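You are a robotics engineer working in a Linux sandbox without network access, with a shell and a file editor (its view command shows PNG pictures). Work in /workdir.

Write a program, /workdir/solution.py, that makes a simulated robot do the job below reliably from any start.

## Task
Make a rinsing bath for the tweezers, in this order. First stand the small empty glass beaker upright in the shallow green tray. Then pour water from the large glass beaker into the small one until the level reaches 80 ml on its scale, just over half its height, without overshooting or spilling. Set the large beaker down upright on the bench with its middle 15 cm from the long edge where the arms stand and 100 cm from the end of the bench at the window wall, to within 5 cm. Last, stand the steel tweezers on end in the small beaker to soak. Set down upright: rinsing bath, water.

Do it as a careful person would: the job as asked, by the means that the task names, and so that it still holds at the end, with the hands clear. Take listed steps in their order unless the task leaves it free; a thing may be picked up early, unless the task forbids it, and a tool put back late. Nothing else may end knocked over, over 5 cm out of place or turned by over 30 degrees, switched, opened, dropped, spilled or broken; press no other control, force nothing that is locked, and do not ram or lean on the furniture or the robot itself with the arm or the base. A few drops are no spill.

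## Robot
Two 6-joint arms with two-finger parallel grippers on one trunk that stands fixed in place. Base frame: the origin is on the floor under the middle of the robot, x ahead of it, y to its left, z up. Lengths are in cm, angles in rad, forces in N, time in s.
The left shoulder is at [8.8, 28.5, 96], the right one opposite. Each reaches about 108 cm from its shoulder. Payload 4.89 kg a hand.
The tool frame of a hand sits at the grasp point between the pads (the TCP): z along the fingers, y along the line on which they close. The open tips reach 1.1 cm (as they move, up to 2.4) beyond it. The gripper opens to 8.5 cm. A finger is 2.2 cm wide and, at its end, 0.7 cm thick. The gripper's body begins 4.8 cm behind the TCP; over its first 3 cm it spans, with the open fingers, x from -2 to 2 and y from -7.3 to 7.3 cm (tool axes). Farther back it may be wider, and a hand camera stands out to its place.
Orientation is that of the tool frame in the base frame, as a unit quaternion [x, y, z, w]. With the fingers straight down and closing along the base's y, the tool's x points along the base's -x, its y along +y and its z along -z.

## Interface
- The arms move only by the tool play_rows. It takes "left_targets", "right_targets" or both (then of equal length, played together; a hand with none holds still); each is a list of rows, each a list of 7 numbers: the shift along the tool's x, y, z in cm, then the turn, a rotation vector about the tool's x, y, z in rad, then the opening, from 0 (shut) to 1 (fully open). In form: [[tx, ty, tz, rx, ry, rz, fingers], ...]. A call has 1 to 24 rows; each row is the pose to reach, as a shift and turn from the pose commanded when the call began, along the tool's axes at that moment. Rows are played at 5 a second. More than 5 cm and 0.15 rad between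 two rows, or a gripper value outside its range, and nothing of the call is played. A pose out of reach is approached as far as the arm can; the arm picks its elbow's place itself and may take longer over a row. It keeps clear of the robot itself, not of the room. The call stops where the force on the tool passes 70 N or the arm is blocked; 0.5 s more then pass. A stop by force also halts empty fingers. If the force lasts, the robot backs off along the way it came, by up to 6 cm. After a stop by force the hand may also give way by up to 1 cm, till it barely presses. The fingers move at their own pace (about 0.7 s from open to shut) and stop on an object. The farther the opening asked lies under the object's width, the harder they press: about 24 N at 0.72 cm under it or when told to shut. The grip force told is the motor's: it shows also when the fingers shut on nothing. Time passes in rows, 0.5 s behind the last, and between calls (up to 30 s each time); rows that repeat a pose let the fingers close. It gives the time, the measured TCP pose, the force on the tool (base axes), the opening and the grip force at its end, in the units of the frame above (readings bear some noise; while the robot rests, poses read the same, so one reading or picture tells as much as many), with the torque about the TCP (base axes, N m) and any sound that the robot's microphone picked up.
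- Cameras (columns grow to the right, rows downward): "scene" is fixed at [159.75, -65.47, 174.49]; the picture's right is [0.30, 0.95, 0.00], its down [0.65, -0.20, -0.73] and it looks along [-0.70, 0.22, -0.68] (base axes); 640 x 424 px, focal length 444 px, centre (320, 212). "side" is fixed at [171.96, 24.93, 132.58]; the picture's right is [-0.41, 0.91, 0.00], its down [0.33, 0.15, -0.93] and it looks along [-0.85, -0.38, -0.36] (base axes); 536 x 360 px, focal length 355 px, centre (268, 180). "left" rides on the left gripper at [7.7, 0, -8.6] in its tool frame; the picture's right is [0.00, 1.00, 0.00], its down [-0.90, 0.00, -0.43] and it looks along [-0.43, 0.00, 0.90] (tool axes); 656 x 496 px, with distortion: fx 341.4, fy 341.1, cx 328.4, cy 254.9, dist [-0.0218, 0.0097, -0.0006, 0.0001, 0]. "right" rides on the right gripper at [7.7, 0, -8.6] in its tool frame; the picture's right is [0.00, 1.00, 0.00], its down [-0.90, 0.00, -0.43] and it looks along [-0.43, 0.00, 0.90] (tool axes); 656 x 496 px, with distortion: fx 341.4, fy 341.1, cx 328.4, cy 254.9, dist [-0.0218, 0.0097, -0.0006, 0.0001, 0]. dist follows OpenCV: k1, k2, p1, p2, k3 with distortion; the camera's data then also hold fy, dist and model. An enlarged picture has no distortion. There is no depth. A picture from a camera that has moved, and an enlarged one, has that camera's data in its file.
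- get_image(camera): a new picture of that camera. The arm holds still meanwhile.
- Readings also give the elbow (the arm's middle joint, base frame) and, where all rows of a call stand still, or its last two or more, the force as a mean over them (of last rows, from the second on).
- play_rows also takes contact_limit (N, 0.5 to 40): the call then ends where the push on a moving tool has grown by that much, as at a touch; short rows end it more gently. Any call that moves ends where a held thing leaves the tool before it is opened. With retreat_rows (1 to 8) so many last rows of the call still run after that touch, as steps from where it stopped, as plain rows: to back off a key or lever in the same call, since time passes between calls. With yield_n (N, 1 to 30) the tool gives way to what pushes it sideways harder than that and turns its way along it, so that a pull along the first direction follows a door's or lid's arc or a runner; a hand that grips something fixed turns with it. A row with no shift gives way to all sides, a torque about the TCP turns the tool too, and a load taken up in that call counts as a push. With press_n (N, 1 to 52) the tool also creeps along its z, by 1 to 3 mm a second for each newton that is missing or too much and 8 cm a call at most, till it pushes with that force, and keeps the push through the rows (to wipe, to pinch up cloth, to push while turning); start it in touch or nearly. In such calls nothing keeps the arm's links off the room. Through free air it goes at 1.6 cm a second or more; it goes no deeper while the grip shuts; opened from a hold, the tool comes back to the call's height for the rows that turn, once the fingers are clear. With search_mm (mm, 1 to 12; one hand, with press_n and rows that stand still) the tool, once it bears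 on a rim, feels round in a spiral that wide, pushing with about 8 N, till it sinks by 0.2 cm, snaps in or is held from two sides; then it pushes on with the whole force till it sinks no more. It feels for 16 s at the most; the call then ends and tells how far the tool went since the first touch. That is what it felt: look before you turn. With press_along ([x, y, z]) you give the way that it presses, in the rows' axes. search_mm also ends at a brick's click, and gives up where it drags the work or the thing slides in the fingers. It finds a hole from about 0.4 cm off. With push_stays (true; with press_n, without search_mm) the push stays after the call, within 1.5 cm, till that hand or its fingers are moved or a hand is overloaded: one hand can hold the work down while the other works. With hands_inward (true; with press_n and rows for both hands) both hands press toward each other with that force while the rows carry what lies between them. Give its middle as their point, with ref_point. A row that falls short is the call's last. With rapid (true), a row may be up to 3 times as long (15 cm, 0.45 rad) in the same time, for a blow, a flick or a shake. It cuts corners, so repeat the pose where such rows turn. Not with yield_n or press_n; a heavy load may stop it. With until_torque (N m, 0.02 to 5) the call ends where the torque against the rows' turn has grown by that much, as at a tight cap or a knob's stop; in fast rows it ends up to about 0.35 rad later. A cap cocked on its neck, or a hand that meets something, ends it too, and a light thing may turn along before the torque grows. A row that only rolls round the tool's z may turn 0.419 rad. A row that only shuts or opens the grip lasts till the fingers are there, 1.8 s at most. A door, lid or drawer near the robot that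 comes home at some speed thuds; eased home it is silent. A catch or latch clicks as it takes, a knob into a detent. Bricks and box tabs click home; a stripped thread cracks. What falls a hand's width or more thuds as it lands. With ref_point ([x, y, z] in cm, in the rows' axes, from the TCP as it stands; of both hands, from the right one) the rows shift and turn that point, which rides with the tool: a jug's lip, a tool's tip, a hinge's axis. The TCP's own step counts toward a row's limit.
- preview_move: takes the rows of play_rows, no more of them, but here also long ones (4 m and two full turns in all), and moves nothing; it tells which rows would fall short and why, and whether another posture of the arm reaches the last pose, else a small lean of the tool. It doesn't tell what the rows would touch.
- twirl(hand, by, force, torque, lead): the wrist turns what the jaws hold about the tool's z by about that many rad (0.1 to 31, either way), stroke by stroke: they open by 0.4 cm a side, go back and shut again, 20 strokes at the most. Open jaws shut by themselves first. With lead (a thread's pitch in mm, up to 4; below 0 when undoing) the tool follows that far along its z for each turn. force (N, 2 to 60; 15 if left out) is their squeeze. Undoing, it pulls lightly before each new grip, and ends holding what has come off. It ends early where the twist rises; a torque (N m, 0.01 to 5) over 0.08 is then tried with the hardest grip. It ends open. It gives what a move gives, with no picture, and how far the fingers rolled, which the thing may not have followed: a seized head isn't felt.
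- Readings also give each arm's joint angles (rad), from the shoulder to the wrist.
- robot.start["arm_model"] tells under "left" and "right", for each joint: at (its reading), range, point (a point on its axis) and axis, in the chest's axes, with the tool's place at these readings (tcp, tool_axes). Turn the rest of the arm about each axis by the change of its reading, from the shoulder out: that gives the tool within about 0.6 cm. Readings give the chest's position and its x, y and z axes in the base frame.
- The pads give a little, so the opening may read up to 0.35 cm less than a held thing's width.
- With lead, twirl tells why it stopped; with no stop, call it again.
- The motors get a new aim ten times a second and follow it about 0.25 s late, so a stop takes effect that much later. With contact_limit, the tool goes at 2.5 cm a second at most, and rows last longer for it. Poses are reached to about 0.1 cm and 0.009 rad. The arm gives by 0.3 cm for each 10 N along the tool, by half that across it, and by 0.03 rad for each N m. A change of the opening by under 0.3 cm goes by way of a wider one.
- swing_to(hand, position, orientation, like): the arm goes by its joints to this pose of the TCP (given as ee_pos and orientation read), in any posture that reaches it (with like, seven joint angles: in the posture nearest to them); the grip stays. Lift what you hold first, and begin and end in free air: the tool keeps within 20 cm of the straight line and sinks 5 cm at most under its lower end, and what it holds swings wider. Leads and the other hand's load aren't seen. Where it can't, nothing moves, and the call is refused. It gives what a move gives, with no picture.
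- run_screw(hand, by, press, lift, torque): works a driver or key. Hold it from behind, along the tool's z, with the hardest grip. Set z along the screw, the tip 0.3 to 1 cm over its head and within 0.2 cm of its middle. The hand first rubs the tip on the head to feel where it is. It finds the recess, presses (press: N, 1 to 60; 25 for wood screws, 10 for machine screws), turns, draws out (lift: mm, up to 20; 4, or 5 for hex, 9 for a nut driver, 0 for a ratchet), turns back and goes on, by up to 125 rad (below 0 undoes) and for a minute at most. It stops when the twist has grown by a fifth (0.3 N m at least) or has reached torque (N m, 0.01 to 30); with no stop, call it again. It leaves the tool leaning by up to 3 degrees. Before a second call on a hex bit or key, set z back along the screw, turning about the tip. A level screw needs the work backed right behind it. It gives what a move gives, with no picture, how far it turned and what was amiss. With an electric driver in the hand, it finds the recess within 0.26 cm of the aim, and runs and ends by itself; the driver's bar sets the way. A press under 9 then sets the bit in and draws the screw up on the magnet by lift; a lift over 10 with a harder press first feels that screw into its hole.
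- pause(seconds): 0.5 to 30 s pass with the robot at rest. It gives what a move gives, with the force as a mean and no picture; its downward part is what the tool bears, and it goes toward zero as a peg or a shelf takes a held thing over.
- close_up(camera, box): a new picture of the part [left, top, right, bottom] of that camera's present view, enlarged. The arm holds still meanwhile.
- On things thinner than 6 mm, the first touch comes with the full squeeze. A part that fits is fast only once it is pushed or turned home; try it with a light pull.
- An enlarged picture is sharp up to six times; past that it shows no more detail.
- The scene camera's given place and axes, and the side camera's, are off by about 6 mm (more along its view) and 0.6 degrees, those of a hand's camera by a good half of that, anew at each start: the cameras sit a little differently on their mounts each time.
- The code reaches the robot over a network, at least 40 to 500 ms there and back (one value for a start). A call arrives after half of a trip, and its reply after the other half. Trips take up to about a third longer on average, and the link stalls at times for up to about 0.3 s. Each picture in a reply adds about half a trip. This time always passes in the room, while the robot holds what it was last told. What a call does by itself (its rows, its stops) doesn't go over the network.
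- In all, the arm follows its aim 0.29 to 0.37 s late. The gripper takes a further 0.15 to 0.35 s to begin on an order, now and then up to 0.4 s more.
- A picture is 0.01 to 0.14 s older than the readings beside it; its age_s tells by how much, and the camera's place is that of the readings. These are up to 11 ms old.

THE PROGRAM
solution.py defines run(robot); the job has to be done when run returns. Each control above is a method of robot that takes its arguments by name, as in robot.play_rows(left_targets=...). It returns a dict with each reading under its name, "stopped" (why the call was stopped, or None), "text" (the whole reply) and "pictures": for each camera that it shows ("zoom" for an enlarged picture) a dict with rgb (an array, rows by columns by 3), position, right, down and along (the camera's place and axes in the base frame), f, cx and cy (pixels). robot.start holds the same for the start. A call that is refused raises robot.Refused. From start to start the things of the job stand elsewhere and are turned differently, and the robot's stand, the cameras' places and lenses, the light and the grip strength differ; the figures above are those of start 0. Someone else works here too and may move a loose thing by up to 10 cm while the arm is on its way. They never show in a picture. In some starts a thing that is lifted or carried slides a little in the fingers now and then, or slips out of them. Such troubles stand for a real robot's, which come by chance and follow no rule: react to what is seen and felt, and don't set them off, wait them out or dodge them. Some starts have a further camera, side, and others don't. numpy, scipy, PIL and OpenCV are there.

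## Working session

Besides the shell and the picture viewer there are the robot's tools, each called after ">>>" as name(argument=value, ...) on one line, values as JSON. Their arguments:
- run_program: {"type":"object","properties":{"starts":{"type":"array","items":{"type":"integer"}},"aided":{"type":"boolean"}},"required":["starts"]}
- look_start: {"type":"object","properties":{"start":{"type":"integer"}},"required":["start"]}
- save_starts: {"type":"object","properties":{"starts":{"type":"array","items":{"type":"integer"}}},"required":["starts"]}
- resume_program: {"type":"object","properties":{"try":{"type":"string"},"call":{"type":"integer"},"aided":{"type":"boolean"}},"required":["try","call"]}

Start 0 reads:
time: 0.0
left_ee_pos: [54.06, 38.19, 113.93]
left_orientation: [0.0, 1.0, 0.0, 0.0]
left_wrist_force: [-0.7, -0.4, -0.3]
left_wrist_torque: [-0.03, 0.0, -0.01]
left_finger_gap: 8.52
left_grasp_force: 0.1
left_joint angles: [-0.202, -0.068, 0.0, 1.646, 1.578, 1.571, -0.202]
left_elbow: [3.29, 40.81, 138.33]
right_ee_pos: [54.29, -13.9, 109.99]
right_orientation: [0.0, 1.0, 0.0, 0.0]
right_wrist_force: [1.0, 0.3, 0.4]
right_wrist_torque: [-0.02, 0.02, 0.01]
right_finger_gap: 8.51
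right_grasp_force: 0.0
right_joint angles: [0.284, 0.124, 0.0, 1.548, 1.672, 1.571, 0.284]
right_elbow: [10.71, -39.95, 138.05]
chest position: [0.02, -0.0, 95.99]
chest axes: [[1.0, 0.0, 0.0], [0.0, 1.0, 0.0], [0.0, 0.0, 1.0]]
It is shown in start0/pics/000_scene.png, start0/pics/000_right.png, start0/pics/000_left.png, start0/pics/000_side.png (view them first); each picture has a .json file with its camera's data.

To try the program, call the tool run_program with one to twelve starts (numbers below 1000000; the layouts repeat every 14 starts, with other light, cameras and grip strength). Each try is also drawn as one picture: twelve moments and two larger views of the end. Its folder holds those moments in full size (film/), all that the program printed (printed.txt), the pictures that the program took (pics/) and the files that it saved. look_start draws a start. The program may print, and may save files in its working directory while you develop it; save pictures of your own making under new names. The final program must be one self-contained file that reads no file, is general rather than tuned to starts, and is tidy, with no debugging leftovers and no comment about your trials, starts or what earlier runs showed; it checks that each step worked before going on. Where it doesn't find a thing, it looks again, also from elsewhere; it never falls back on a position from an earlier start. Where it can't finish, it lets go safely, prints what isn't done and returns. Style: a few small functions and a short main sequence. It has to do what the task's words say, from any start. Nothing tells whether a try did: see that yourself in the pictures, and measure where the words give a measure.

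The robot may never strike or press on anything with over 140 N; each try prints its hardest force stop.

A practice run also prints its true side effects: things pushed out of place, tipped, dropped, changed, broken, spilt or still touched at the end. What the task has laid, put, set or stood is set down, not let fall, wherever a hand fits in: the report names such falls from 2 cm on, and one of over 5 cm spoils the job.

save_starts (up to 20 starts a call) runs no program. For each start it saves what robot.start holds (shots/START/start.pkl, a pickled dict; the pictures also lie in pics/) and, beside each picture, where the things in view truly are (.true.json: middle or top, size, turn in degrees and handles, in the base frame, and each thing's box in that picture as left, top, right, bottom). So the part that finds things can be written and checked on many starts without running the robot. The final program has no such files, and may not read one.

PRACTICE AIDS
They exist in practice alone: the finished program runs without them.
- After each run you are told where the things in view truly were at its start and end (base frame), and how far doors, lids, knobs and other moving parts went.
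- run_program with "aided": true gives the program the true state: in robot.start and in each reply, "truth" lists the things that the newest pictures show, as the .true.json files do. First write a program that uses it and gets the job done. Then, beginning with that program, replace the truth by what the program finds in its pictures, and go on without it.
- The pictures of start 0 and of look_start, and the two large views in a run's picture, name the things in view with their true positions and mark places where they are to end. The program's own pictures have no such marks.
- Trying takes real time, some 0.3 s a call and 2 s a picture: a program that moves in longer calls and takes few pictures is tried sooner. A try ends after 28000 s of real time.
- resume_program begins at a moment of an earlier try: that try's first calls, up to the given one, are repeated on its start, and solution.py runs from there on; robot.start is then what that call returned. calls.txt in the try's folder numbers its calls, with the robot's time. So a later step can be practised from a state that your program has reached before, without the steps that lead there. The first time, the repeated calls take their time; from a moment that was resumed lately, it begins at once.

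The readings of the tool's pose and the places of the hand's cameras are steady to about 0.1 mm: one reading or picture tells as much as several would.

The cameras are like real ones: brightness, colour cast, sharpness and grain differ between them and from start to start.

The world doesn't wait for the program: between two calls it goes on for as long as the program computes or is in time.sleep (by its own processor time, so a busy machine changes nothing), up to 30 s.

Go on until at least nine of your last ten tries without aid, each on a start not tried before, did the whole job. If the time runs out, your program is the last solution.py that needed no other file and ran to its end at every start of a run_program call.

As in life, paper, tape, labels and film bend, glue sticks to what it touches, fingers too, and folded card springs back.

```bash
cd /workdir; ls -laR . | head -50; for f in start0/pics/*.json; do echo $f; cat $f; echo; done; nproc; free -g; python3 -c "import cv2, numpy, scipy; print(cv2.__version__, numpy.__version__, scipy.__version__)"; pip list 2>/dev/null
```

```text
.:
total 16
drwxr-xr-x  4 agent agent 4096 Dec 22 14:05 .
drwxr-xr-x 22 root  root  4096 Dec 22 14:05 ..
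drwxr-xr-x  2 agent agent 4096 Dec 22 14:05 pics
drwxr-xr-x  3 agent agent 4096 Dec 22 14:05 start0

./pics:
total 8
drwxr-xr-x 2 agent agent 4096 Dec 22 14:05 .
drwxr-xr-x 4 agent agent 4096 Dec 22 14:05 ..

./start0:
total 12
drwxr-xr-x 3 agent agent 4096 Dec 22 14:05 .
drwxr-xr-x 4 agent agent 4096 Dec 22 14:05 ..
drwxr-xr-x 2 agent agent 4096 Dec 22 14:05 pics

./start0/pics:
total 1440
drwxr-xr-x 2 agent agent   4096 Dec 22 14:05 .
drwxr-xr-x 3 agent agent   4096 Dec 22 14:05 ..
-rw-r--r-- 1 agent agent    273 Jan  1  1970 000_left.json
-rw-r--r-- 1 agent agent 395589 Jan  1  1970 000_left.png
-rw-r--r-- 1 agent agent    274 Jan  1  1970 000_right.json
-rw-r--r-- 1 agent agent 369158 Jan  1  1970 000_right.png
-rw-r--r-- 1 agent agent    195 Jan  1  1970 000_scene.json
-rw-r--r-- 1 agent agent 382306 Jan  1  1970 000_scene.png
-rw-r--r-- 1 agent agent    196 Jan  1  1970 000_side.json
-rw-r--r-- 1 agent agent 293703 Jan  1  1970 000_side.png
start0/pics/000_left.json
{"position": [46.45, 38.18, 122.5], "right": [0.0004, 1.0, -0.0003], "down": [0.9024, -0.0002, 0.4309], "along": [0.4309, -0.0004, -0.9024], "f": 341.4, "cx": 328.4, "cy": 254.9, "fy": 341.1, "dist": [-0.0218, 0.0097, -0.0006, 0.0001, 0], "model": "radial", "age_s": 0.013}
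start0/pics/000_right.json
{"position": [46.63, -13.8, 118.57], "right": [0.0003, 1.0, -0.0001], "down": [0.9025, -0.0003, 0.4308], "along": [0.4308, -0.0003, -0.9025], "f": 341.4, "cx": 328.4, "cy": 254.9, "fy": 341.1, "dist": [-0.0218, 0.0097, -0.0006, 0.0001, 0], "model": "radial", "age_s": 0.045}
start0/pics/000_scene.json
{"position": [159.75, -65.47, 174.49], "right": [0.2965, 0.955, 0.0], "down": [0.649, -0.2015, -0.7336], "along": [-0.7006, 0.2175, -0.6796], "f": 444.2, "cx": 320.0, "cy": 212.0, "age_s": 0.015}
start0/pics/000_side.json
{"position": [171.96, 24.93, 132.58], "right": [-0.4129, 0.9108, 0.0], "down": [0.3316, 0.1503, -0.9314], "along": [-0.8483, -0.3846, -0.364], "f": 355.2, "cx": 268.0, "cy": 180.0, "age_s": 0.041}
2
               total        used        free      shared  buff/cache   available
Mem:               3           0           3           0           0           3
Swap:              0           0           0
4.12.0 2.3.5 1.16.1
```

View /workdir/start0/pics/000_scene.png

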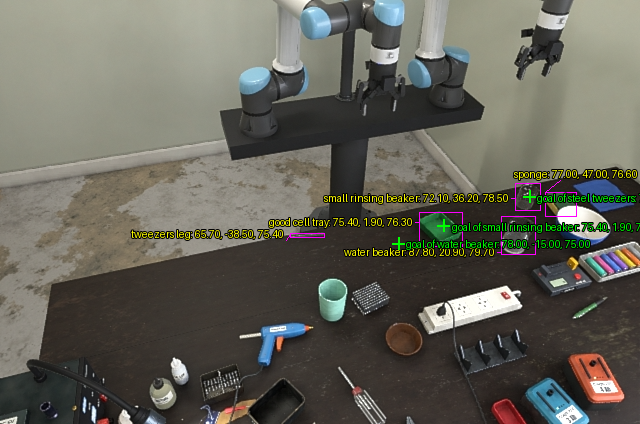

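View /workdir/start0/pics/000_right.png

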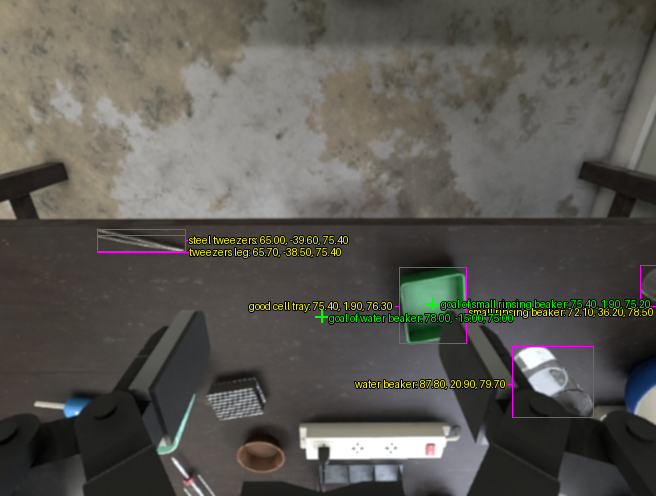

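View /workdir/start0/pics/000_left.png

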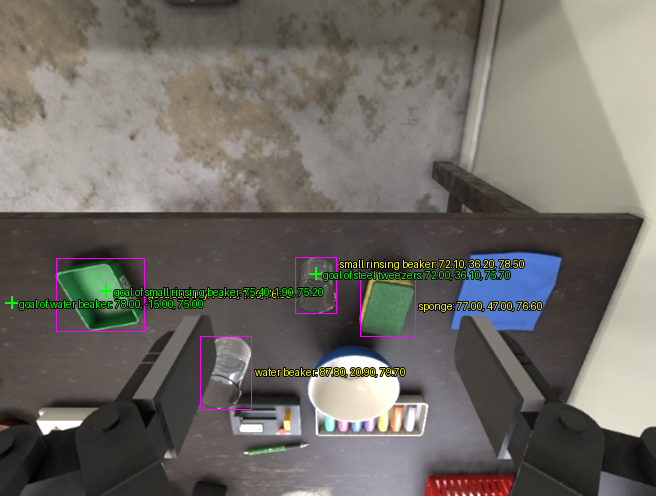

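View /workdir/start0/pics/000_side.png

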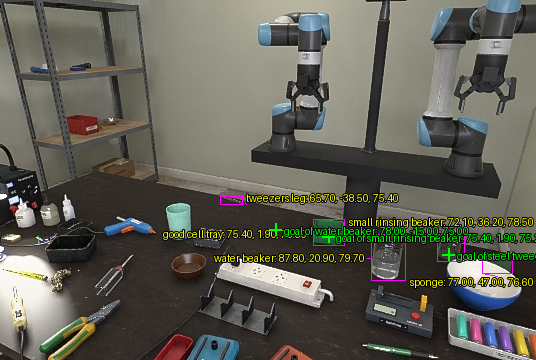

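>>> save_starts(starts=[0,1,2,3,4,5,6,7,8,9,10,11,12,13,14,15,16,17,18,19])

```text
shots/0: start.pkl, pics/000_scene.true.json, pics/000_right.true.json, pics/000_left.true.json, pics/000_side.true.json
shots/1: start.pkl, pics/000_scene.true.json, pics/000_right.true.json, pics/000_left.true.json, pics/000_side.true.json
shots/2: start.pkl, pics/000_scene.true.json, pics/000_right.true.json, pics/000_left.true.json, pics/000_side.true.json
shots/3: start.pkl, pics/000_scene.true.json, pics/000_right.true.json, pics/000_left.true.json, pics/000_side.true.json
shots/4: start.pkl, pics/000_scene.true.json, pics/000_right.true.json, pics/000_left.true.json, pics/000_side.true.json
shots/5: start.pkl, pics/000_scene.true.json, pics/000_right.true.json, pics/000_left.true.json, pics/000_side.true.json
shots/6: start.pkl, pics/000_scene.true.json, pics/000_right.true.json, pics/000_left.true.json, pics/000_side.true.json
shots/7: start.pkl, pics/000_scene.true.json, pics/000_right.true.json, pics/000_left.true.json, pics/000_side.true.json
shots/8: start.pkl, pics/000_scene.true.json, pics/000_right.true.json, pics/000_left.true.json, pics/000_side.true.json
shots/9: start.pkl, pics/000_scene.true.json, pics/000_right.true.json, pics/000_left.true.json, pics/000_side.true.json
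shots/10: start.pkl, pics/000_scene.true.json, pics/000_right.true.json, pics/000_left.true.json, pics/000_side.true.json
shots/11: start.pkl, pics/000_scene.true.json, pics/000_right.true.json, pics/000_left.true.json, pics/000_side.true.json
shots/12: start.pkl, pics/000_scene.true.json, pics/000_right.true.json, pics/000_left.true.json, pics/000_side.true.json
shots/13: start.pkl, pics/000_scene.true.json, pics/000_right.true.json, pics/000_left.true.json, pics/000_side.true.json
shots/14: start.pkl, pics/000_scene.true.json, pics/000_right.true.json, pics/000_left.true.json, pics/000_side.true.json
shots/15: start.pkl, pics/000_scene.true.json, pics/000_right.true.json, pics/000_left.true.json, pics/000_side.true.json
shots/16: start.pkl, pics/000_scene.true.json, pics/000_right.true.json, pics/000_left.true.json, pics/000_side.true.json
shots/17: start.pkl, pics/000_scene.true.json, pics/000_right.true.json, pics/000_left.true.json, pics/000_side.true.json
shots/18: start.pkl, pics/000_scene.true.json, pics/000_right.true.json, pics/000_left.true.json, pics/000_side.true.json
shots/19: start.pkl, pics/000_scene.true.json, pics/000_right.true.json, pics/000_left.true.json, pics/000_side.true.json
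```

```bash
cd /workdir; ls -R shots/0; cat shots/0/pics/*.true.json; python3 -c "
import pickle
s=pickle.load(open('shots/0/start.pkl','rb'))
for k,v in s.items():
    if k=='pictures':
        for c,p in v.items(): print(c,{a:(b if a!='rgb' else b.shape) for a,b in p.items()})
    else: print(k,repr(v))
"
```

```text
shots/0:
pics
start.pkl

shots/0/pics:
000_left.json
000_left.png
000_left.true.json
000_right.json
000_right.png
000_right.true.json
000_scene.json
000_scene.png
000_scene.true.json
000_side.json
000_side.png
000_side.true.json
{"time_s": 0.0, "things": [{"name": "small rinsing beaker", "centre": [72.1, 36.2, 78.5], "size": [5.9, 5.7, 7.0], "yaw": -121.0, "tilt": 0, "foot_top_z": [75.0, 82.0], "box": [295, 257, 336, 313]}, {"name": "good cell tray", "top": [75.4, 1.9, 75.2], "size": [9.6, 7.6], "yaw": -168.0}, {"name": "water beaker", "centre": [87.8, 20.9, 79.7], "size": [7.5, 7.1, 9.5], "yaw": -86.0, "tilt": 0, "foot_top_z": [75.0, 84.5], "box": [200, 336, 251, 409]}, {"name": "bench back strip", "top": [76.0, -50.0, 75.0], "size": [116.0, 25.0], "yaw": 90.0}, {"name": "steel tweezers", "centre": [65.0, -39.6, 75.4], "size": [11.8, 0.5, 0.8], "yaw": 77.0, "tilt": 0, "foot_top_z": [75.0, 75.8]}, {"name": "good cell tray", "centre": [75.4, 1.9, 76.3], "size": [11.0, 9.0, 2.6], "yaw": -168.0, "tilt": 0, "foot_top_z": [75.0, 77.6], "box": [56, 258, 144, 331]}, {"name": "tweezers leg", "centre": [65.7, -38.5, 75.4], "moves": "turns", "axis": [0.0, 0.0, -1.0], "pivot": [66.1, -35.6, 75.4], "now": -0.0, "shut_open": [0.0, 5.0]}, {"name": "sponge", "centre": [77.0, 47.0, 76.6], "corners": [[72.1, 44.8, 75.3], [80.9, 43.3, 75.3], [81.9, 49.2, 76.7], [73.1, 50.7, 77.9]], "top_z": 78.2, "box": [360, 272, 415, 336]}]}{"time_s": 0.0, "things": [{"name": "small rinsing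 beaker", "centre": [72.1, 36.2, 78.5], "size": [5.9, 5.7, 7.0], "yaw": -121.0, "tilt": 0, "foot_top_z": [75.0, 82.0], "box": [640, 265, 663, 306]}, {"name": "good cell tray", "top": [75.4, 1.9, 75.2], "size": [9.6, 7.6], "yaw": -168.0}, {"name": "water beaker", "centre": [87.8, 20.9, 79.7], "size": [7.5, 7.1, 9.5], "yaw": -86.0, "tilt": 0, "foot_top_z": [75.0, 84.5], "box": [512, 346, 593, 417]}, {"name": "bench back strip", "top": [76.0, -50.0, 75.0], "size": [116.0, 25.0], "yaw": 90.0}, {"name": "steel tweezers", "centre": [65.0, -39.6, 75.4], "size": [11.8, 0.5, 0.8], "yaw": 77.0, "tilt": 0, "foot_top_z": [75.0, 75.8], "box": [97, 229, 185, 251]}, {"name": "good cell tray", "centre": [75.4, 1.9, 76.3], "size": [11.0, 9.0, 2.6], "yaw": -168.0, "tilt": 0, "foot_top_z": [75.0, 77.6], "box": [399, 267, 466, 343]}, {"name": "tweezers leg", "centre": [65.7, -38.5, 75.4], "moves": "turns", "axis": [0.0, 0.0, -1.0], "pivot": [66.1, -35.6, 75.4], "now": -0.0, "shut_open": [0.0, 5.0], "box": [97, 235, 185, 252]}, {"name": "sponge", "centre": [77.0, 47.0, 76.6], "corners": [[72.1, 44.8, 75.3], [80.9, 43.3, 75.3], [81.9, 49.2, 76.7], [73.1, 50.7, 77.9]], "top_z": 78.2}]}{"time_s": 0.0, "things": [{"name": "small rinsing beaker", "centre": [72.1, 36.2, 78.5], "size": [5.9, 5.7, 7.0], "yaw": -121.0, "tilt": 0, "foot_top_z": [75.0, 82.0], "box": [515, 183, 540, 210]}, {"name": "good cell tray", "top": [75.4, 1.9, 75.2], "size": [9.6, 7.6], "yaw": -168.0}, {"name": "water beaker", "centre": [87.8, 20.9, 79.7], "size": [7.5, 7.1, 9.5], "yaw": -86.0, "tilt": 0, "foot_top_z": [75.0, 84.5], "box": [501, 216, 535, 254]}, {"name": "bench back strip", "top": [76.0, -50.0, 75.0], "size": [116.0, 25.0], "yaw": 90.0}, {"name": "steel tweezers", "centre": [65.0, -39.6, 75.4], "size": [11.8, 0.5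, 0.8], "yaw": 77.0, "tilt": 0, "foot_top_z": [75.0, 75.8]}, {"name": "good cell tray", "centre": [75.4, 1.9, 76.3], "size": [11.0, 9.0, 2.6], "yaw": -168.0, "tilt": 0, "foot_top_z": [75.0, 77.6], "box": [419, 212, 462, 246]}, {"name": "tweezers leg", "centre": [65.7, -38.5, 75.4], "moves": "turns", "axis": [0.0, 0.0, -1.0], "pivot": [66.1, -35.6, 75.4], "now": -0.0, "shut_open": [0.0, 5.0], "box": [290, 233, 324, 237]}, {"name": "sponge", "centre": [77.0, 47.0, 76.6], "corners": [[72.1, 44.8, 75.3], [80.9, 43.3, 75.3], [81.9, 49.2, 76.7], [73.1, 50.7, 77.9]], "top_z": 78.2, "box": [545, 192, 576, 216]}]}{"time_s": 0.0, "things": [{"name": "small rinsing beaker", "centre": [72.1, 36.2, 78.5], "size": [5.9, 5.7, 7.0], "yaw": -121.0, "tilt": 0, "foot_top_z": [75.0, 82.0], "box": [437, 229, 464, 261]}, {"name": "good cell tray", "top": [75.4, 1.9, 75.2], "size": [9.6, 7.6], "yaw": -168.0}, {"name": "water beaker", "centre": [87.8, 20.9, 79.7], "size": [7.5, 7.1, 9.5], "yaw": -86.0, "tilt": 0, "foot_top_z": [75.0, 84.5], "box": [371, 234, 405, 280]}, {"name": "bench back strip", "top": [76.0, -50.0, 75.0], "size": [116.0, 25.0], "yaw": 90.0}, {"name": "steel tweezers", "centre": [65.0, -39.6, 75.4], "size": [11.8, 0.5, 0.8], "yaw": 77.0, "tilt": 0, "foot_top_z": [75.0, 75.8]}, {"name": "good cell tray", "centre": [75.4, 1.9, 76.3], "size": [11.0, 9.0, 2.6], "yaw": -168.0, "tilt": 0, "foot_top_z": [75.0, 77.6], "box": [313, 219, 344, 245]}, {"name": "tweezers leg", "centre": [65.7, -38.5, 75.4], "moves": "turns", "axis": [0.0, 0.0, -1.0], "pivot": [66.1, -35.6, 75.4], "now": -0.0, "shut_open": [0.0, 5.0], "box": [220, 196, 242, 204]}, {"name": "sponge", "centre": [77.0, 47.0, 76.6], "corners": [[72.1, 44.8, 75.3], [80.9, 43.3, 75.3], [81.9, 49.2, 76.7], [73.1, 50.7, 77.9]], "top_z":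 78.2, "box": [482, 253, 512, 273]}]}stopped None
text 'time: 0.0\nleft_ee_pos: [54.06, 38.19, 113.93]\nleft_orientation: [0.0, 1.0, 0.0, 0.0]\nleft_wrist_force: [-0.7, -0.4, -0.3]\nleft_wrist_torque: [-0.03, 0.0, -0.01]\nleft_finger_gap: 8.52\nleft_grasp_force: 0.1\nleft_joint angles: [-0.202, -0.068, 0.0, 1.646, 1.578, 1.571, -0.202]\nleft_elbow: [3.29, 40.81, 138.33]\nright_ee_pos: [54.29, -13.9, 109.99]\nright_orientation: [0.0, 1.0, 0.0, 0.0]\nright_wrist_force: [1.0, 0.3, 0.4]\nright_wrist_torque: [-0.02, 0.02, 0.01]\nright_finger_gap: 8.51\nright_grasp_force: 0.0\nright_joint angles: [0.284, 0.124, 0.0, 1.548, 1.672, 1.571, 0.284]\nright_elbow: [10.71, -39.95, 138.05]\nchest position: [0.02, -0.0, 95.99]\nchest axes: [[1.0, 0.0, 0.0], [0.0, 1.0, 0.0], [0.0, 0.0, 1.0]]'
time 0.0
left_ee_pos [54.06, 38.19, 113.93]
left_orientation [0.0, 1.0, 0.0, 0.0]
left_wrist_force [-0.7, -0.4, -0.3]
left_wrist_torque [-0.03, 0.0, -0.01]
left_finger_gap 8.52
left_grasp_force 0.1
left_joint angles [-0.202, -0.068, 0.0, 1.646, 1.578, 1.571, -0.202]
left_elbow [3.29, 40.81, 138.33]
right_ee_pos [54.29, -13.9, 109.99]
right_orientation [0.0, 1.0, 0.0, 0.0]
right_wrist_force [1.0, 0.3, 0.4]
right_wrist_torque [-0.02, 0.02, 0.01]
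right_finger_gap 8.51
right_grasp_force 0.0
right_joint angles [0.284, 0.124, 0.0, 1.548, 1.672, 1.571, 0.284]
right_elbow [10.71, -39.95, 138.05]
chest position [0.02, -0.0, 95.99]
chest axes [[1.0, 0.0, 0.0], [0.0, 1.0, 0.0], [0.0, 0.0, 1.0]]
scene {'position': array([159.75, -65.47, 174.49]), 'right': array([0.2965, 0.955 , 0.    ]), 'down': array([ 0.649 , -0.2015, -0.7336]), 'along': array([-0.7006,  0.2175, -0.6796]), 'f': 444.2, 'cx': 320.0, 'cy': 212.0, 'age_s': 0.015, 'rgb': (424, 640, 3)}
right {'position': array([ 46.63, -13.8 , 118.57]), 'right': array([ 3.e-04,  1.e+00, -1.e-04]), 'down': array([ 9.025e-01, -3.000e-04,  4.308e-01]), 'along': array([ 4.308e-01, -3.000e-04, -9.025e-01]), 'f': 341.4, 'cx': 328.4, 'cy': 254.9, 'fy': 341.1, 'dist': array([-0.0218,  0.0097, -0.0006,  0.0001,  0.    ]), 'model': 'radial', 'age_s': 0.045, 'rgb': (496, 656, 3)}
left {'position': array([ 46.45,  38.18, 122.5 ]), 'right': array([ 4.e-04,  1.e+00, -3.e-04]), 'down': array([ 9.024e-01, -2.000e-04,  4.309e-01]), 'along': array([ 4.309e-01, -4.000e-04, -9.024e-01]), 'f': 341.4, 'cx': 328.4, 'cy': 254.9, 'fy': 341.1, 'dist': array([-0.0218,  0.0097, -0.0006,  0.0001,  0.    ]), 'model': 'radial', 'age_s': 0.013, 'rgb': (496, 656, 3)}
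side {'position': array([171.96,  24.93, 132.58]), 'right': array([-0.4129,  0.9108,  0.    ]), 'down': array([ 0.3316,  0.1503, -0.9314]), 'along': array([-0.8483, -0.3846, -0.364 ]), 'f': 355.2, 'cx': 268.0, 'cy': 180.0, 'age_s': 0.041, 'rgb': (360, 536, 3)}
arm_model {'left': {'at': [-0.20263, -0.06807, 0.0, 1.64602, 1.57795, 1.5708, -0.20263], 'range': [[-2.96706, 2.96706], [-1.65806, 1.95477], [0.0, 0.0], [0.03491, 2.86234], [-1.15192, 4.76475], [-2.96706, 2.96706], [-3.05433, 3.05433]], 'point': [[6.0, 42.0, 0.0], [8.78, 28.48, 0.0], [8.78, 28.48, 0.0], [3.31, 40.73, 42.4], [41.71, 48.62, 42.12], [44.26, 36.18, 42.12], [54.06, 38.19, 32.12]], 'axis': [[0.0, 0.0, -1.0], [-0.2012, 0.9796, 0.0], [0.0, 0.0, 0.0], [-0.2012, 0.9796, 0.0], [0.2012, -0.9796, 0.0], [0.9796, 0.2012, 0.0], [0.0, 0.0001, 1.0]], 'slides': [False, False, False, False, False, False, False], 'tcp': [54.06, 38.19, 17.91], 'tool_axes': [[-1.0, 0.0, 0.0], [0.0, 1.0, -0.0001], [0.0, -0.0001, -1.0]]}, 'right': {'at': [0.28449, 0.12357, 0.0, 1.54898, 1.67255, 1.57062, 0.28466], 'range': [[-2.96706, 2.96706], [-1.65806, 1.95477], [0.0, 0.0], [0.03491, 2.86234], [-1.15192, 4.76475], [-2.96706, 2.96706], [-3.05433, 3.05433]], 'point': [[6.0, -42.0, 0.0], [2.13, -28.76, 0.0], [2.13, -28.76, 0.0], [10.83, -39.86, 42.18], [48.26, -28.91, 38.2], [44.69, -16.72, 38.2], [54.29, -13.91, 28.2]], 'axis': [[0.0, 0.0, 1.0], [-0.2807, 0.9598, 0.0], [0.0, 0.0, 0.0], [-0.2807, 0.9598, 0.0], [0.2807, -0.9598, 0.0], [-0.9598, -0.2807, -0.0001], [0.0, 0.0002, -1.0]], 'slides': [False, False, False, False, False, False, False], 'tcp': [54.29, -13.91, 13.99], 'tool_axes': [[-1.0, 0.0001, 0.0], [0.0001, 1.0, 0.0002], [0.0, 0.0002, -1.0]]}}
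```

```bash
cd /workdir; python3 -c "
import pickle,json,glob
for i in range(20):
    s=pickle.load(open(f'shots/{i}/start.pkl','rb'))
    T={}
    for f in glob.glob(f'shots/{i}/pics/*.true.json'):
        for t in json.load(open(f))['things']:
            T[t['name']+('_top' if 'top' in t else '')]=t
    print(i, s['left_ee_pos'], s['right_ee_pos'], s['chest position'], list(s['pictures']), s['pictures']['scene']['position'], s['pictures']['left']['f'], s['pictures']['left']['rgb'].shape)
    for k,t in T.items():
        print('    ',k,t.get('centre',t.get('top')),t.get('size'),t.get('yaw'),t.get('pivot',''))
"
mkdir -p v; python3 -c "
import pickle,cv2,numpy as np
for g in range(4):
    ims=[]
    for i in range(g*4,g*4+4):
        s=pickle.load(open(f'shots/{i}/start.pkl','rb'))
        row=[cv2.resize(s['pictures'][c]['rgb'],(656,496)) for c in ('scene','right','left')]
        ims.append(np.hstack(row))
    cv2.imwrite(f'v/m{g}.png',np.vstack(ims)[...,::-1])
"
```

```text
0 [54.06, 38.19, 113.93] [54.29, -13.9, 109.99] [0.02, -0.0, 95.99] ['scene', 'right', 'left', 'side'] [159.75 -65.47 174.49] 341.4 (496, 656, 3)
     small rinsing beaker [72.1, 36.2, 78.5] [5.9, 5.7, 7.0] -121.0 
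     good cell tray_top [75.4, 1.9, 75.2] [9.6, 7.6] -168.0 
     water beaker [87.8, 20.9, 79.7] [7.5, 7.1, 9.5] -86.0 
     bench back strip_top [76.0, -50.0, 75.0] [116.0, 25.0] 90.0 
     steel tweezers [65.0, -39.6, 75.4] [11.8, 0.5, 0.8] 77.0 
     good cell tray [75.4, 1.9, 76.3] [11.0, 9.0, 2.6] -168.0 
     tweezers leg [65.7, -38.5, 75.4] None None [66.1, -35.6, 75.4]
     sponge [77.0, 47.0, 76.6] None None 
1 [52.2, 20.46, 109.87] [60.2, -37.44, 111.34] [-0.01, 0.01, 96.0] ['scene', 'right', 'left', 'side'] [   5.53 -146.21  154.25] 341.4 (496, 656, 3)
     small rinsing beaker [54.2, 14.4, 78.5] [5.9, 5.7, 7.0] -70.0 
     good cell tray_top [53.1, -8.6, 75.2] [9.6, 7.6] -14.0 
     water beaker [39.0, 6.1, 79.7] [7.5, 7.1, 9.5] 114.0 
     bench back strip_top [41.0, -60.0, 75.0] [116.0, 25.0] 90.0 
     steel tweezers [52.1, -43.3, 75.4] [11.8, 0.5, 0.8] 96.0 
     blue sponge bowl [55.2, 32.0, 78.4] [15.0, 14.8, 6.8] 90.0 
     sliding cell contact [66.2, 20.3, 78.5] None None 
     mint pen cup [59.5, -50.5, 79.6] [7.3, 7.3, 9.2] 90.0 
     aluminium heat sink [59.5, -39.5, 76.4] [8.0, 6.0, 2.8] 102.0 
     iron plug [70.5, -24.5, 79.6] [2.3, 1.6, 5.7] 90.0 
     load test key [70.2, 19.0, 77.8] None None 
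     tweezers leg [52.5, -42.0, 75.4] None None [52.0, -39.2, 75.4]
     cell tester [68.2, 15.8, 77.1] [13.5, 8.5, 4.2] 90.0 
     lithium cell [68.0, 30.8, 76.3] [6.5, 1.8, 1.8] -180.0 
     brown scrap bowl [74.0, -36.5, 76.4] [9.0, 9.0, 2.7] 90.0 
2 [59.28, 30.09, 110.17] [54.34, -25.46, 110.83] [-0.01, -0.01, 96.01] ['scene', 'right', 'left', 'side'] [133.54 -50.5  173.45] 341.4 (496, 656, 3)
     small rinsing beaker [37.8, 19.7, 78.5] [5.9, 5.7, 7.0] 115.0 
     good cell tray_top [40.9, -12.2, 75.2] [9.6, 7.6] 87.0 
     water beaker [47.2, 7.6, 79.7] [7.5, 7.1, 9.5] 166.0 
     bench back strip_top [46.0, -60.0, 75.0] [116.0, 25.0] 90.0 
     blue sponge bowl [60.2, 32.0, 78.4] [15.0, 14.8, 6.8] 90.0 
     sliding cell contact [71.2, 20.3, 78.5] None None 
     sponge [47.0, 37.0, 76.6] None None 
     lithium cell [73.0, 41.2, 76.3] [6.5, 1.8, 1.8] 180.0 
     untested cell tray [73.0, 36.0, 76.1] [21.0, 9.0, 2.2] 90.0 
     load test key [75.2, 19.0, 77.8] None None 
     iron plug [75.5, -24.5, 79.6] [2.3, 1.6, 5.7] 90.0 
3 [53.77, 15.82, 113.24] [52.41, -19.93, 116.03] [-0.0, -0.02, 96.0] ['scene', 'right', 'left', 'side'] [ 81.73  53.55 152.95] 341.4 (496, 656, 3)
     small rinsing beaker [47.4, 20.8, 78.5] [5.9, 5.7, 7.0] -84.0 
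     good cell tray_top [59.0, -10.9, 75.2] [9.6, 7.6] -27.0 
     water beaker [58.4, 16.9, 79.7] [7.5, 7.1, 9.5] -162.0 
     bench back strip_top [51.0, -60.0, 75.0] [116.0, 25.0] 90.0 
     steel tweezers [46.2, -53.4, 75.4] [11.8, 0.5, 0.8] 25.0 
     blue sponge bowl [65.2, 32.0, 78.4] [15.0, 14.8, 6.8] 90.0 
     sliding cell contact [76.2, 20.3, 78.5] None None 
     good cell tray [59.0, -10.9, 76.3] [11.0, 9.0, 2.6] -27.0 
     sponge [52.0, 37.0, 76.6] None None 
     load test key [80.2, 19.0, 77.8] None None 
     cell tester [78.2, 15.7, 77.1] [13.5, 8.5, 4.2] 90.0 
4 [53.45, 16.88, 107.56] [60.09, -25.46, 109.35] [0.01, -0.01, 96.01] ['scene', 'right', 'left', 'side'] [ -4.54  18.61 185.41] 341.4 (496, 656, 3)
     small rinsing beaker [50.0, 15.2, 78.5] [5.9, 5.7, 7.0] 177.0 
     good cell tray_top [40.8, -6.1, 75.2] [9.6, 7.6] 108.0 
     water beaker [42.1, 6.1, 79.7] [7.5, 7.1, 9.5] 7.0 
     bench back strip_top [46.0, -60.0, 75.0] [116.0, 25.0] 90.0 
     steel tweezers [46.6, -51.6, 75.4] [11.8, 0.5, 0.8] 27.0 
     iron plug [75.5, -24.5, 79.6] [2.3, 1.6, 5.7] 90.0 
     blue sponge bowl [60.2, 32.0, 78.4] [15.0, 14.8, 6.8] 90.0 
     sliding cell contact [71.2, 20.3, 78.5] None None 
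     aluminium heat sink [64.5, -39.5, 76.4] [8.0, 6.0, 2.8] 102.0 
     load test key [75.2, 19.0, 77.8] None None 
     cell tester [73.2, 15.7, 77.1] [13.5, 8.5, 4.2] 90.0 
     sponge [47.0, 37.0, 76.6] None None 
     lithium cell [73.0, 30.8, 76.3] [6.5, 1.8, 1.8] 180.0 
     mint pen cup [64.5, -50.5, 79.6] [7.3, 7.3, 9.2] 90.0 
     brown scrap bowl [79.0, -36.5, 76.4] [9.0, 9.0, 2.7] 90.0 
5 [54.47, 13.27, 109.54] [59.44, -33.75, 115.24] [-0.02, 0.02, 96.0] ['scene', 'right', 'left', 'side'] [115.11  29.03 157.25] 341.4 (496, 656, 3)
     small rinsing beaker [42.1, 18.4, 78.5] [5.9, 5.7, 7.0] -105.0 
     good cell tray_top [50.4, -7.5, 75.2] [9.6, 7.6] -62.0 
     water beaker [52.7, 12.1, 79.7] [7.5, 7.1, 9.5] 2.0 
     bench back strip_top [51.0, -65.0, 75.0] [116.0, 25.0] 90.0 
     steel tweezers [45.5, -61.4, 75.4] [11.8, 0.5, 0.8] -77.0 
     blue sponge bowl [65.2, 27.0, 78.4] [15.0, 14.8, 6.8] 90.0 
     sliding cell contact [76.2, 15.3, 78.5] None None 
     sponge [52.0, 32.0, 76.6] None None 
     good cell tray [50.4, -7.5, 76.3] [11.0, 9.0, 2.6] -62.0 
     load test key [80.2, 14.0, 77.8] None None 
     cell tester [78.2, 10.8, 77.1] [13.5, 8.5, 4.2] 90.0 
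     aluminium heat sink [69.5, -44.5, 76.4] [8.0, 6.0, 2.8] 102.0 
     iron plug [80.5, -29.5, 79.6] [2.3, 1.6, 5.7] 90.0 
     lithium cell [78.0, 25.8, 76.3] [6.5, 1.8, 1.8] -180.0 
     mint pen cup [69.5, -55.5, 79.6] [7.3, 7.3, 9.2] 90.0 
6 [52.48, 19.68, 112.17] [57.63, -31.21, 115.31] [0.01, 0.0, 95.99] ['scene', 'right', 'left', 'side'] [154.59 -35.7  202.79] 341.4 (496, 656, 3)
     small rinsing beaker [35.8, 21.2, 78.5] [5.9, 5.7, 7.0] -97.0 
     good cell tray_top [37.7, -14.5, 75.2] [9.6, 7.6] 18.0 
     water beaker [46.1, 13.2, 79.7] [7.5, 7.1, 9.5] 90.0 
     bench back strip_top [46.0, -65.0, 75.0] [116.0, 25.0] 90.0 
     steel tweezers [38.3, -51.9, 75.4] [11.8, 0.5, 0.8] 29.0 
     blue sponge bowl [60.2, 27.0, 78.4] [15.0, 14.8, 6.8] 90.0 
     sponge [47.0, 32.0, 76.6] None None 
     sliding cell contact [71.2, 15.3, 78.5] None None 
     iron plug [75.5, -29.5, 79.6] [2.3, 1.6, 5.7] 90.0 
     lithium cell [73.0, 31.0, 76.3] [6.5, 1.8, 1.8] -180.0 
     load test key [75.2, 14.0, 77.8] None None 
     aluminium heat sink [64.5, -44.5, 76.4] [8.0, 6.0, 2.8] 102.0 
     cell tester [73.2, 10.8, 77.1] [13.5, 8.5, 4.2] 90.0 
7 [57.22, 28.97, 111.8] [66.55, -23.34, 105.79] [-0.0, -0.0, 96.01] ['scene', 'right', 'left', 'side'] [133.55 -32.1  171.96] 341.4 (496, 656, 3)
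     small rinsing beaker [35.0, 21.5, 78.5] [5.9, 5.7, 7.0] 55.0 
     good cell tray_top [51.3, -5.8, 75.2] [9.6, 7.6] 133.0 
     water beaker [53.4, 13.9, 79.7] [7.5, 7.1, 9.5] 70.0 
     bench back strip_top [41.0, -60.0, 75.0] [116.0, 25.0] 90.0 
     iron plug [70.5, -24.5, 79.6] [2.3, 1.6, 5.7] 90.0 
     power strip switch [70.5, -5.0, 78.5] None None [70.5, -5.0, 78.2]
     brown scrap bowl [74.0, -36.5, 76.4] [9.0, 9.0, 2.7] 90.0 
     blue sponge bowl [55.2, 32.0, 78.4] [15.0, 14.8, 6.8] 90.0 
     aluminium heat sink [59.5, -39.5, 76.4] [8.0, 6.0, 2.8] 102.0 
     iron stand [83.0, -17.0, 77.1] [17.0, 6.0, 4.2] 90.0 
     sliding cell contact [66.2, 20.3, 78.5] None None 
     lithium cell [68.0, 36.0, 76.3] [6.5, 1.8, 1.8] -180.0 
     load test key [70.2, 19.0, 77.8] None None 
8 [51.03, 31.16, 110.94] [54.44, -13.3, 110.29] [-0.0, -0.01, 96.01] ['scene', 'right', 'left', 'side'] [  7.54  38.15 185.87] 341.4 (496, 656, 3)
     small rinsing beaker [39.7, 25.3, 78.5] [5.9, 5.7, 7.0] 29.0 
     good cell tray_top [41.6, -1.4, 75.2] [9.6, 7.6] -57.0 
     water beaker [54.8, 17.8, 79.7] [7.5, 7.1, 9.5] 74.0 
     bench back strip_top [46.0, -60.0, 75.0] [116.0, 25.0] 90.0 
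     steel tweezers [39.7, -43.6, 75.4] [11.8, 0.5, 0.8] -61.0 
     blue sponge bowl [60.2, 32.0, 78.4] [15.0, 14.8, 6.8] 90.0 
     sponge [47.0, 37.0, 76.6] None None 
     good cell tray [41.6, -1.4, 76.3] [11.0, 9.0, 2.6] -57.0 
     iron plug [75.5, -24.5, 79.6] [2.3, 1.6, 5.7] 90.0 
     power strip switch [75.5, -5.0, 78.5] None None [75.5, -5.0, 78.2]
     sliding cell contact [71.2, 20.3, 78.5] None None 
     lithium cell [73.0, 38.6, 76.3] [6.5, 1.8, 1.8] -180.0 
9 [48.47, 28.13, 109.68] [53.18, -17.67, 112.58] [-0.0, -0.01, 95.99] ['scene', 'right', 'left', 'side'] [  88.34 -126.9   161.7 ] 341.4 (496, 656, 3)
     small rinsing beaker [49.1, 18.7, 78.5] [5.9, 5.7, 7.0] 147.0 
     good cell tray_top [32.8, -7.0, 75.2] [9.6, 7.6] 122.0 
     water beaker [44.4, 9.0, 79.7] [7.5, 7.1, 9.5] 179.0 
     bench back strip_top [41.0, -55.0, 75.0] [116.0, 25.0] 90.0 
     steel tweezers [34.6, -25.6, 75.4] [11.8, 0.5, 0.8] -83.0 
     blue sponge bowl [55.2, 37.0, 78.4] [15.0, 14.8, 6.8] 90.0 
     sliding cell contact [66.2, 25.3, 78.5] None None 
     sponge [42.0, 42.0, 76.6] None None 
     iron plug [70.5, -19.5, 79.6] [2.3, 1.6, 5.7] 90.0 
     load test key [70.2, 24.0, 77.8] None None 
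     lithium cell [68.0, 41.0, 76.3] [6.5, 1.8, 1.8] -180.0 
     cell tester [68.2, 20.7, 77.1] [13.5, 8.5, 4.2] 90.0 
     aluminium heat sink [59.5, -34.5, 76.4] [8.0, 6.0, 2.8] 102.0 
10 [64.29, 38.57, 109.33] [59.17, -19.04, 114.27] [0.0, -0.0, 95.99] ['scene', 'right', 'left', 'side'] [130.99 -19.13 185.66] 341.4 (496, 656, 3)
     small rinsing beaker [43.1, 23.5, 78.5] [5.9, 5.7, 7.0] 45.0 
     good cell tray_top [43.8, -4.7, 75.2] [9.6, 7.6] 34.0 
     water beaker [46.9, 10.8, 79.7] [7.5, 7.1, 9.5] -148.0 
     bench back strip_top [51.0, -60.0, 75.0] [116.0, 25.0] 90.0 
     steel tweezers [61.9, -35.3, 75.4] [11.8, 0.5, 0.8] 101.0 
     blue sponge bowl [65.2, 32.0, 78.4] [15.0, 14.8, 6.8] 90.0 
     sponge [52.0, 37.0, 76.6] None None 
     lithium cell [78.0, 28.2, 76.3] [6.5, 1.8, 1.8] 180.0 
     untested cell tray [78.0, 36.0, 76.1] [21.0, 9.0, 2.2] 90.0 
     sliding cell contact [76.2, 20.3, 78.5] None None 
11 [59.04, 18.26, 110.71] [56.33, -24.89, 114.61] [-0.0, 0.01, 96.01] ['scene', 'right', 'left', 'side'] [106.82  -7.61 185.91] 341.4 (496, 656, 3)
     small rinsing beaker [32.1, 19.6, 78.5] [5.9, 5.7, 7.0] -1.0 
     good cell tray_top [41.2, -6.5, 75.2] [9.6, 7.6] 54.0 
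     water beaker [36.0, 10.3, 79.7] [7.5, 7.1, 9.5] 131.0 
     bench back strip_top [41.0, -60.0, 75.0] [116.0, 25.0] 90.0 
     steel tweezers [41.3, -54.9, 75.4] [11.8, 0.5, 0.8] -72.0 
     sliding cell contact [66.2, 20.3, 78.5] None None 
     load test key [70.2, 19.0, 77.8] None None 
     blue sponge bowl [55.2, 32.0, 78.4] [15.0, 14.8, 6.8] 90.0 
     cell tester [68.2, 15.7, 77.1] [13.5, 8.5, 4.2] 90.0 
     lithium cell [68.0, 36.0, 76.3] [6.5, 1.8, 1.8] -180.0 
     iron plug [70.5, -24.5, 79.6] [2.3, 1.6, 5.7] 90.0 
     untested cell tray [68.0, 36.0, 76.1] [21.0, 9.0, 2.2] 90.0 
     pen [79.0, 17.0, 75.5] [14.2, 1.2, 1.0] 102.0 
12 [58.4, 24.14, 106.15] [51.32, -22.53, 105.66] [-0.01, -0.0, 95.98] ['scene', 'right', 'left', 'side'] [ 151.04 -118.27  186.66] 341.4 (496, 656, 3)
     small rinsing beaker [53.2, 23.6, 78.5] [5.9, 5.7, 7.0] 5.0 
     good cell tray_top [48.5, -4.3, 75.2] [9.6, 7.6] 43.0 
     water beaker [62.5, 13.4, 79.7] [7.5, 7.1, 9.5] -51.0 
     bench back strip_top [51.0, -60.0, 75.0] [116.0, 25.0] 90.0 
     steel tweezers [49.4, -41.6, 75.4] [11.8, 0.5, 0.8] 27.0 
     blue sponge bowl [65.2, 32.0, 78.4] [15.0, 14.8, 6.8] 90.0 
     sponge [52.0, 37.0, 76.6] None None 
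     sliding cell contact [76.2, 20.3, 78.5] None None 
     good cell tray [48.5, -4.3, 76.3] [11.0, 9.0, 2.6] 43.0 
     tweezers leg [50.7, -41.5, 75.4] None None [53.1, -40.0, 75.4]
     lithium cell [78.0, 36.0, 76.3] [6.5, 1.8, 1.8] -180.0 
     load test key [80.2, 19.0, 77.8] None None 
     cell tester [78.2, 15.7, 77.1] [13.5, 8.5, 4.2] 90.0 
13 [62.02, 17.84, 106.65] [49.81, -25.7, 113.11] [-0.02, -0.0, 96.0] ['scene', 'right', 'left', 'side'] [ 136.48 -106.51  207.82] 341.4 (496, 656, 3)
     small rinsing beaker [43.1, 19.9, 78.5] [5.9, 5.7, 7.0] -11.0 
     good cell tray_top [42.7, -12.7, 75.2] [9.6, 7.6] -73.0 
     water beaker [43.0, 8.9, 79.7] [7.5, 7.1, 9.5] 82.0 
     bench back strip_top [46.0, -65.0, 75.0] [116.0, 25.0] 90.0 
     steel tweezers [43.8, -38.7, 75.4] [11.8, 0.5, 0.8] 162.0 
     sliding cell contact [71.2, 15.3, 78.5] None None 
     blue sponge bowl [60.2, 27.0, 78.4] [15.0, 14.8, 6.8] 90.0 
     load test key [75.2, 14.0, 77.8] None None 
     lithium cell [73.0, 33.6, 76.3] [6.5, 1.8, 1.8] -180.0 
     cell tester [73.2, 10.7, 77.1] [13.5, 8.5, 4.2] 90.0 
     untested cell tray [73.0, 31.0, 76.1] [21.0, 9.0, 2.2] 90.0 
     sponge [47.0, 32.0, 76.6] None None 
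14 [58.84, 34.61, 111.02] [53.03, -18.16, 109.56] [0.01, -0.01, 95.99] ['scene', 'right', 'left', 'side'] [ 127.46 -152.11  184.74] 341.4 (496, 656, 3)
     small rinsing beaker [72.1, 36.2, 78.5] [5.9, 5.7, 7.0] -121.0 
     good cell tray_top [75.4, 1.9, 75.2] [9.6, 7.6] -168.0 
     water beaker [87.8, 20.9, 79.7] [7.5, 7.1, 9.5] -86.0 
     bench back strip_top [76.0, -50.0, 75.0] [116.0, 25.0] 90.0 
     steel tweezers [65.0, -39.6, 75.4] [11.8, 0.5, 0.8] 77.0 
     sponge [77.0, 47.0, 76.6] None None 
     tweezers leg [65.7, -38.5, 75.4] None None [66.1, -35.6, 75.4]
15 [61.78, 26.78, 111.89] [56.93, -27.78, 106.95] [-0.0, 0.02, 95.99] ['scene', 'right', 'left', 'side'] [ 13.11  35.97 182.55] 341.4 (496, 656, 3)
     small rinsing beaker [54.3, 14.3, 78.5] [5.9, 5.7, 7.0] -70.0 
     good cell tray_top [53.1, -8.6, 75.2] [9.6, 7.6] -14.0 
     water beaker [39.0, 6.0, 79.7] [7.5, 7.1, 9.5] 114.0 
     bench back strip_top [41.0, -60.0, 75.0] [116.0, 25.0] 90.0 
     steel tweezers [52.1, -43.4, 75.4] [11.8, 0.5, 0.8] 96.0 
     iron plug [70.5, -24.5, 79.6] [2.3, 1.6, 5.7] 90.0 
     aluminium heat sink [59.5, -39.5, 76.4] [8.0, 6.0, 2.8] 102.0 
     sliding cell contact [66.2, 20.3, 78.5] None None 
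     tweezers leg [52.4, -42.1, 75.4] None None [51.9, -39.2, 75.4]
     blue sponge bowl [55.2, 32.0, 78.4] [15.0, 14.8, 6.8] 90.0 
     load test key [70.2, 19.0, 77.8] None None 
     mint pen cup [59.5, -50.5, 79.6] [7.3, 7.3, 9.2] 90.0 
     lithium cell [68.0, 33.4, 76.3] [6.5, 1.8, 1.8] 180.0 
     brown scrap bowl [74.0, -36.5, 76.4] [9.0, 9.0, 2.7] 90.0 
16 [52.73, 19.01, 111.85] [52.83, -18.69, 114.09] [0.0, 0.01, 95.99] ['scene', 'right', 'left', 'side'] [ 11.07  20.92 194.08] 341.4 (496, 656, 3)
     small rinsing beaker [37.8, 19.7, 78.5] [5.9, 5.7, 7.0] 115.0 
     good cell tray_top [40.9, -12.2, 75.2] [9.6, 7.6] 87.0 
     water beaker [47.2, 7.6, 79.7] [7.5, 7.1, 9.5] 166.0 
     bench back strip_top [46.0, -60.0, 75.0] [116.0, 25.0] 90.0 
     blue sponge bowl [60.2, 32.0, 78.4] [15.0, 14.8, 6.8] 90.0 
     sliding cell contact [71.2, 20.3, 78.5] None None 
     sponge [47.0, 37.0, 76.6] None None 
     good cell tray [40.9, -12.2, 76.3] [11.0, 9.0, 2.6] 87.0 
     load test key [75.2, 19.0, 77.8] None None 
     cell tester [73.2, 15.7, 77.1] [13.5, 8.5, 4.2] 90.0 
     iron plug [75.5, -24.5, 79.6] [2.3, 1.6, 5.7] 90.0 
     lithium cell [73.0, 36.0, 76.3] [6.5, 1.8, 1.8] -180.0 
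     power strip switch [75.5, -5.0, 78.5] None None [75.5, -5.0, 78.2]
17 [53.73, 26.59, 111.15] [52.11, -20.66, 114.94] [0.01, 0.01, 96.0] ['scene', 'right', 'left', 'side'] [127.47 -10.49 177.98] 341.4 (496, 656, 3)
     small rinsing beaker [47.4, 20.8, 78.5] [5.9, 5.7, 7.0] -84.0 
     good cell tray_top [59.0, -10.9, 75.2] [9.6, 7.6] -27.0 
     water beaker [58.4, 16.9, 79.7] [7.5, 7.1, 9.5] -162.0 
     bench back strip_top [51.0, -60.0, 75.0] [116.0, 25.0] 90.0 
     steel tweezers [46.2, -53.4, 75.4] [11.8, 0.5, 0.8] 25.0 
     blue sponge bowl [65.2, 32.0, 78.4] [15.0, 14.8, 6.8] 90.0 
     sponge [52.0, 37.0, 76.6] None None 
     sliding cell contact [76.2, 20.3, 78.5] None None 
     good cell tray [59.0, -10.9, 76.3] [11.0, 9.0, 2.6] -27.0 
     lithium cell [78.0, 36.0, 76.3] [6.5, 1.8, 1.8] -180.0 
     load test key [80.2, 19.0, 77.8] None None 
     cell tester [78.2, 15.7, 77.1] [13.5, 8.5, 4.2] 90.0 
     untested cell tray [78.0, 36.0, 76.1] [21.0, 9.0, 2.2] 90.0 
18 [60.94, 19.85, 108.03] [46.97, -30.6, 115.0] [-0.0, 0.01, 96.0] ['scene', 'right', 'left', 'side'] [ -20.08 -130.53  160.37] 341.4 (496, 656, 3)
     small rinsing beaker [50.0, 15.2, 78.5] [5.9, 5.7, 7.0] 177.0 
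     good cell tray_top [40.8, -6.1, 75.2] [9.6, 7.6] 108.0 
     water beaker [42.1, 6.1, 79.7] [7.5, 7.1, 9.5] 7.0 
     bench back strip_top [46.0, -60.0, 75.0] [116.0, 25.0] 90.0 
     steel tweezers [46.6, -51.6, 75.4] [11.8, 0.5, 0.8] 27.0 
     sliding cell contact [71.2, 20.3, 78.5] None None 
     blue sponge bowl [60.2, 32.0, 78.4] [15.0, 14.8, 6.8] 90.0 
     load test key [75.2, 19.0, 77.8] None None 
     cell tester [73.2, 15.7, 77.1] [13.5, 8.5, 4.2] 90.0 
     lithium cell [73.0, 38.6, 76.3] [6.5, 1.8, 1.8] -180.0 
     untested cell tray [73.0, 36.0, 76.1] [21.0, 9.0, 2.2] 90.0 
     sponge [47.0, 37.0, 76.6] None None 
19 [53.31, 17.29, 109.12] [48.37, -28.35, 115.31] [0.0, -0.01, 96.01] ['scene', 'right', 'left', 'side'] [ 10.98  29.49 187.36] 341.4 (496, 656, 3)
     small rinsing beaker [42.1, 18.3, 78.5] [5.9, 5.7, 7.0] -105.0 
     good cell tray_top [50.4, -7.5, 75.2] [9.6, 7.6] -62.0 
     water beaker [52.7, 12.1, 79.7] [7.5, 7.1, 9.5] 2.0 
     bench back strip_top [51.0, -65.0, 75.0] [116.0, 25.0] 90.0 
     steel tweezers [45.4, -61.4, 75.4] [11.8, 0.5, 0.8] -77.0 
     blue sponge bowl [65.2, 27.0, 78.4] [15.0, 14.8, 6.8] 90.0 
     sponge [52.0, 32.0, 76.6] None None 
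     sliding cell contact [76.2, 15.3, 78.5] None None 
     load test key [80.2, 14.0, 77.8] None None 
     lithium cell [78.0, 31.0, 76.3] [6.5, 1.8, 1.8] -180.0 
     good cell tray [50.4, -7.5, 76.3] [11.0, 9.0, 2.6] -62.0 
     cell tester [78.2, 10.7, 77.1] [13.5, 8.5, 4.2] 90.0 
     untested cell tray [78.0, 31.0, 76.1] [21.0, 9.0, 2.2] 90.0 
```

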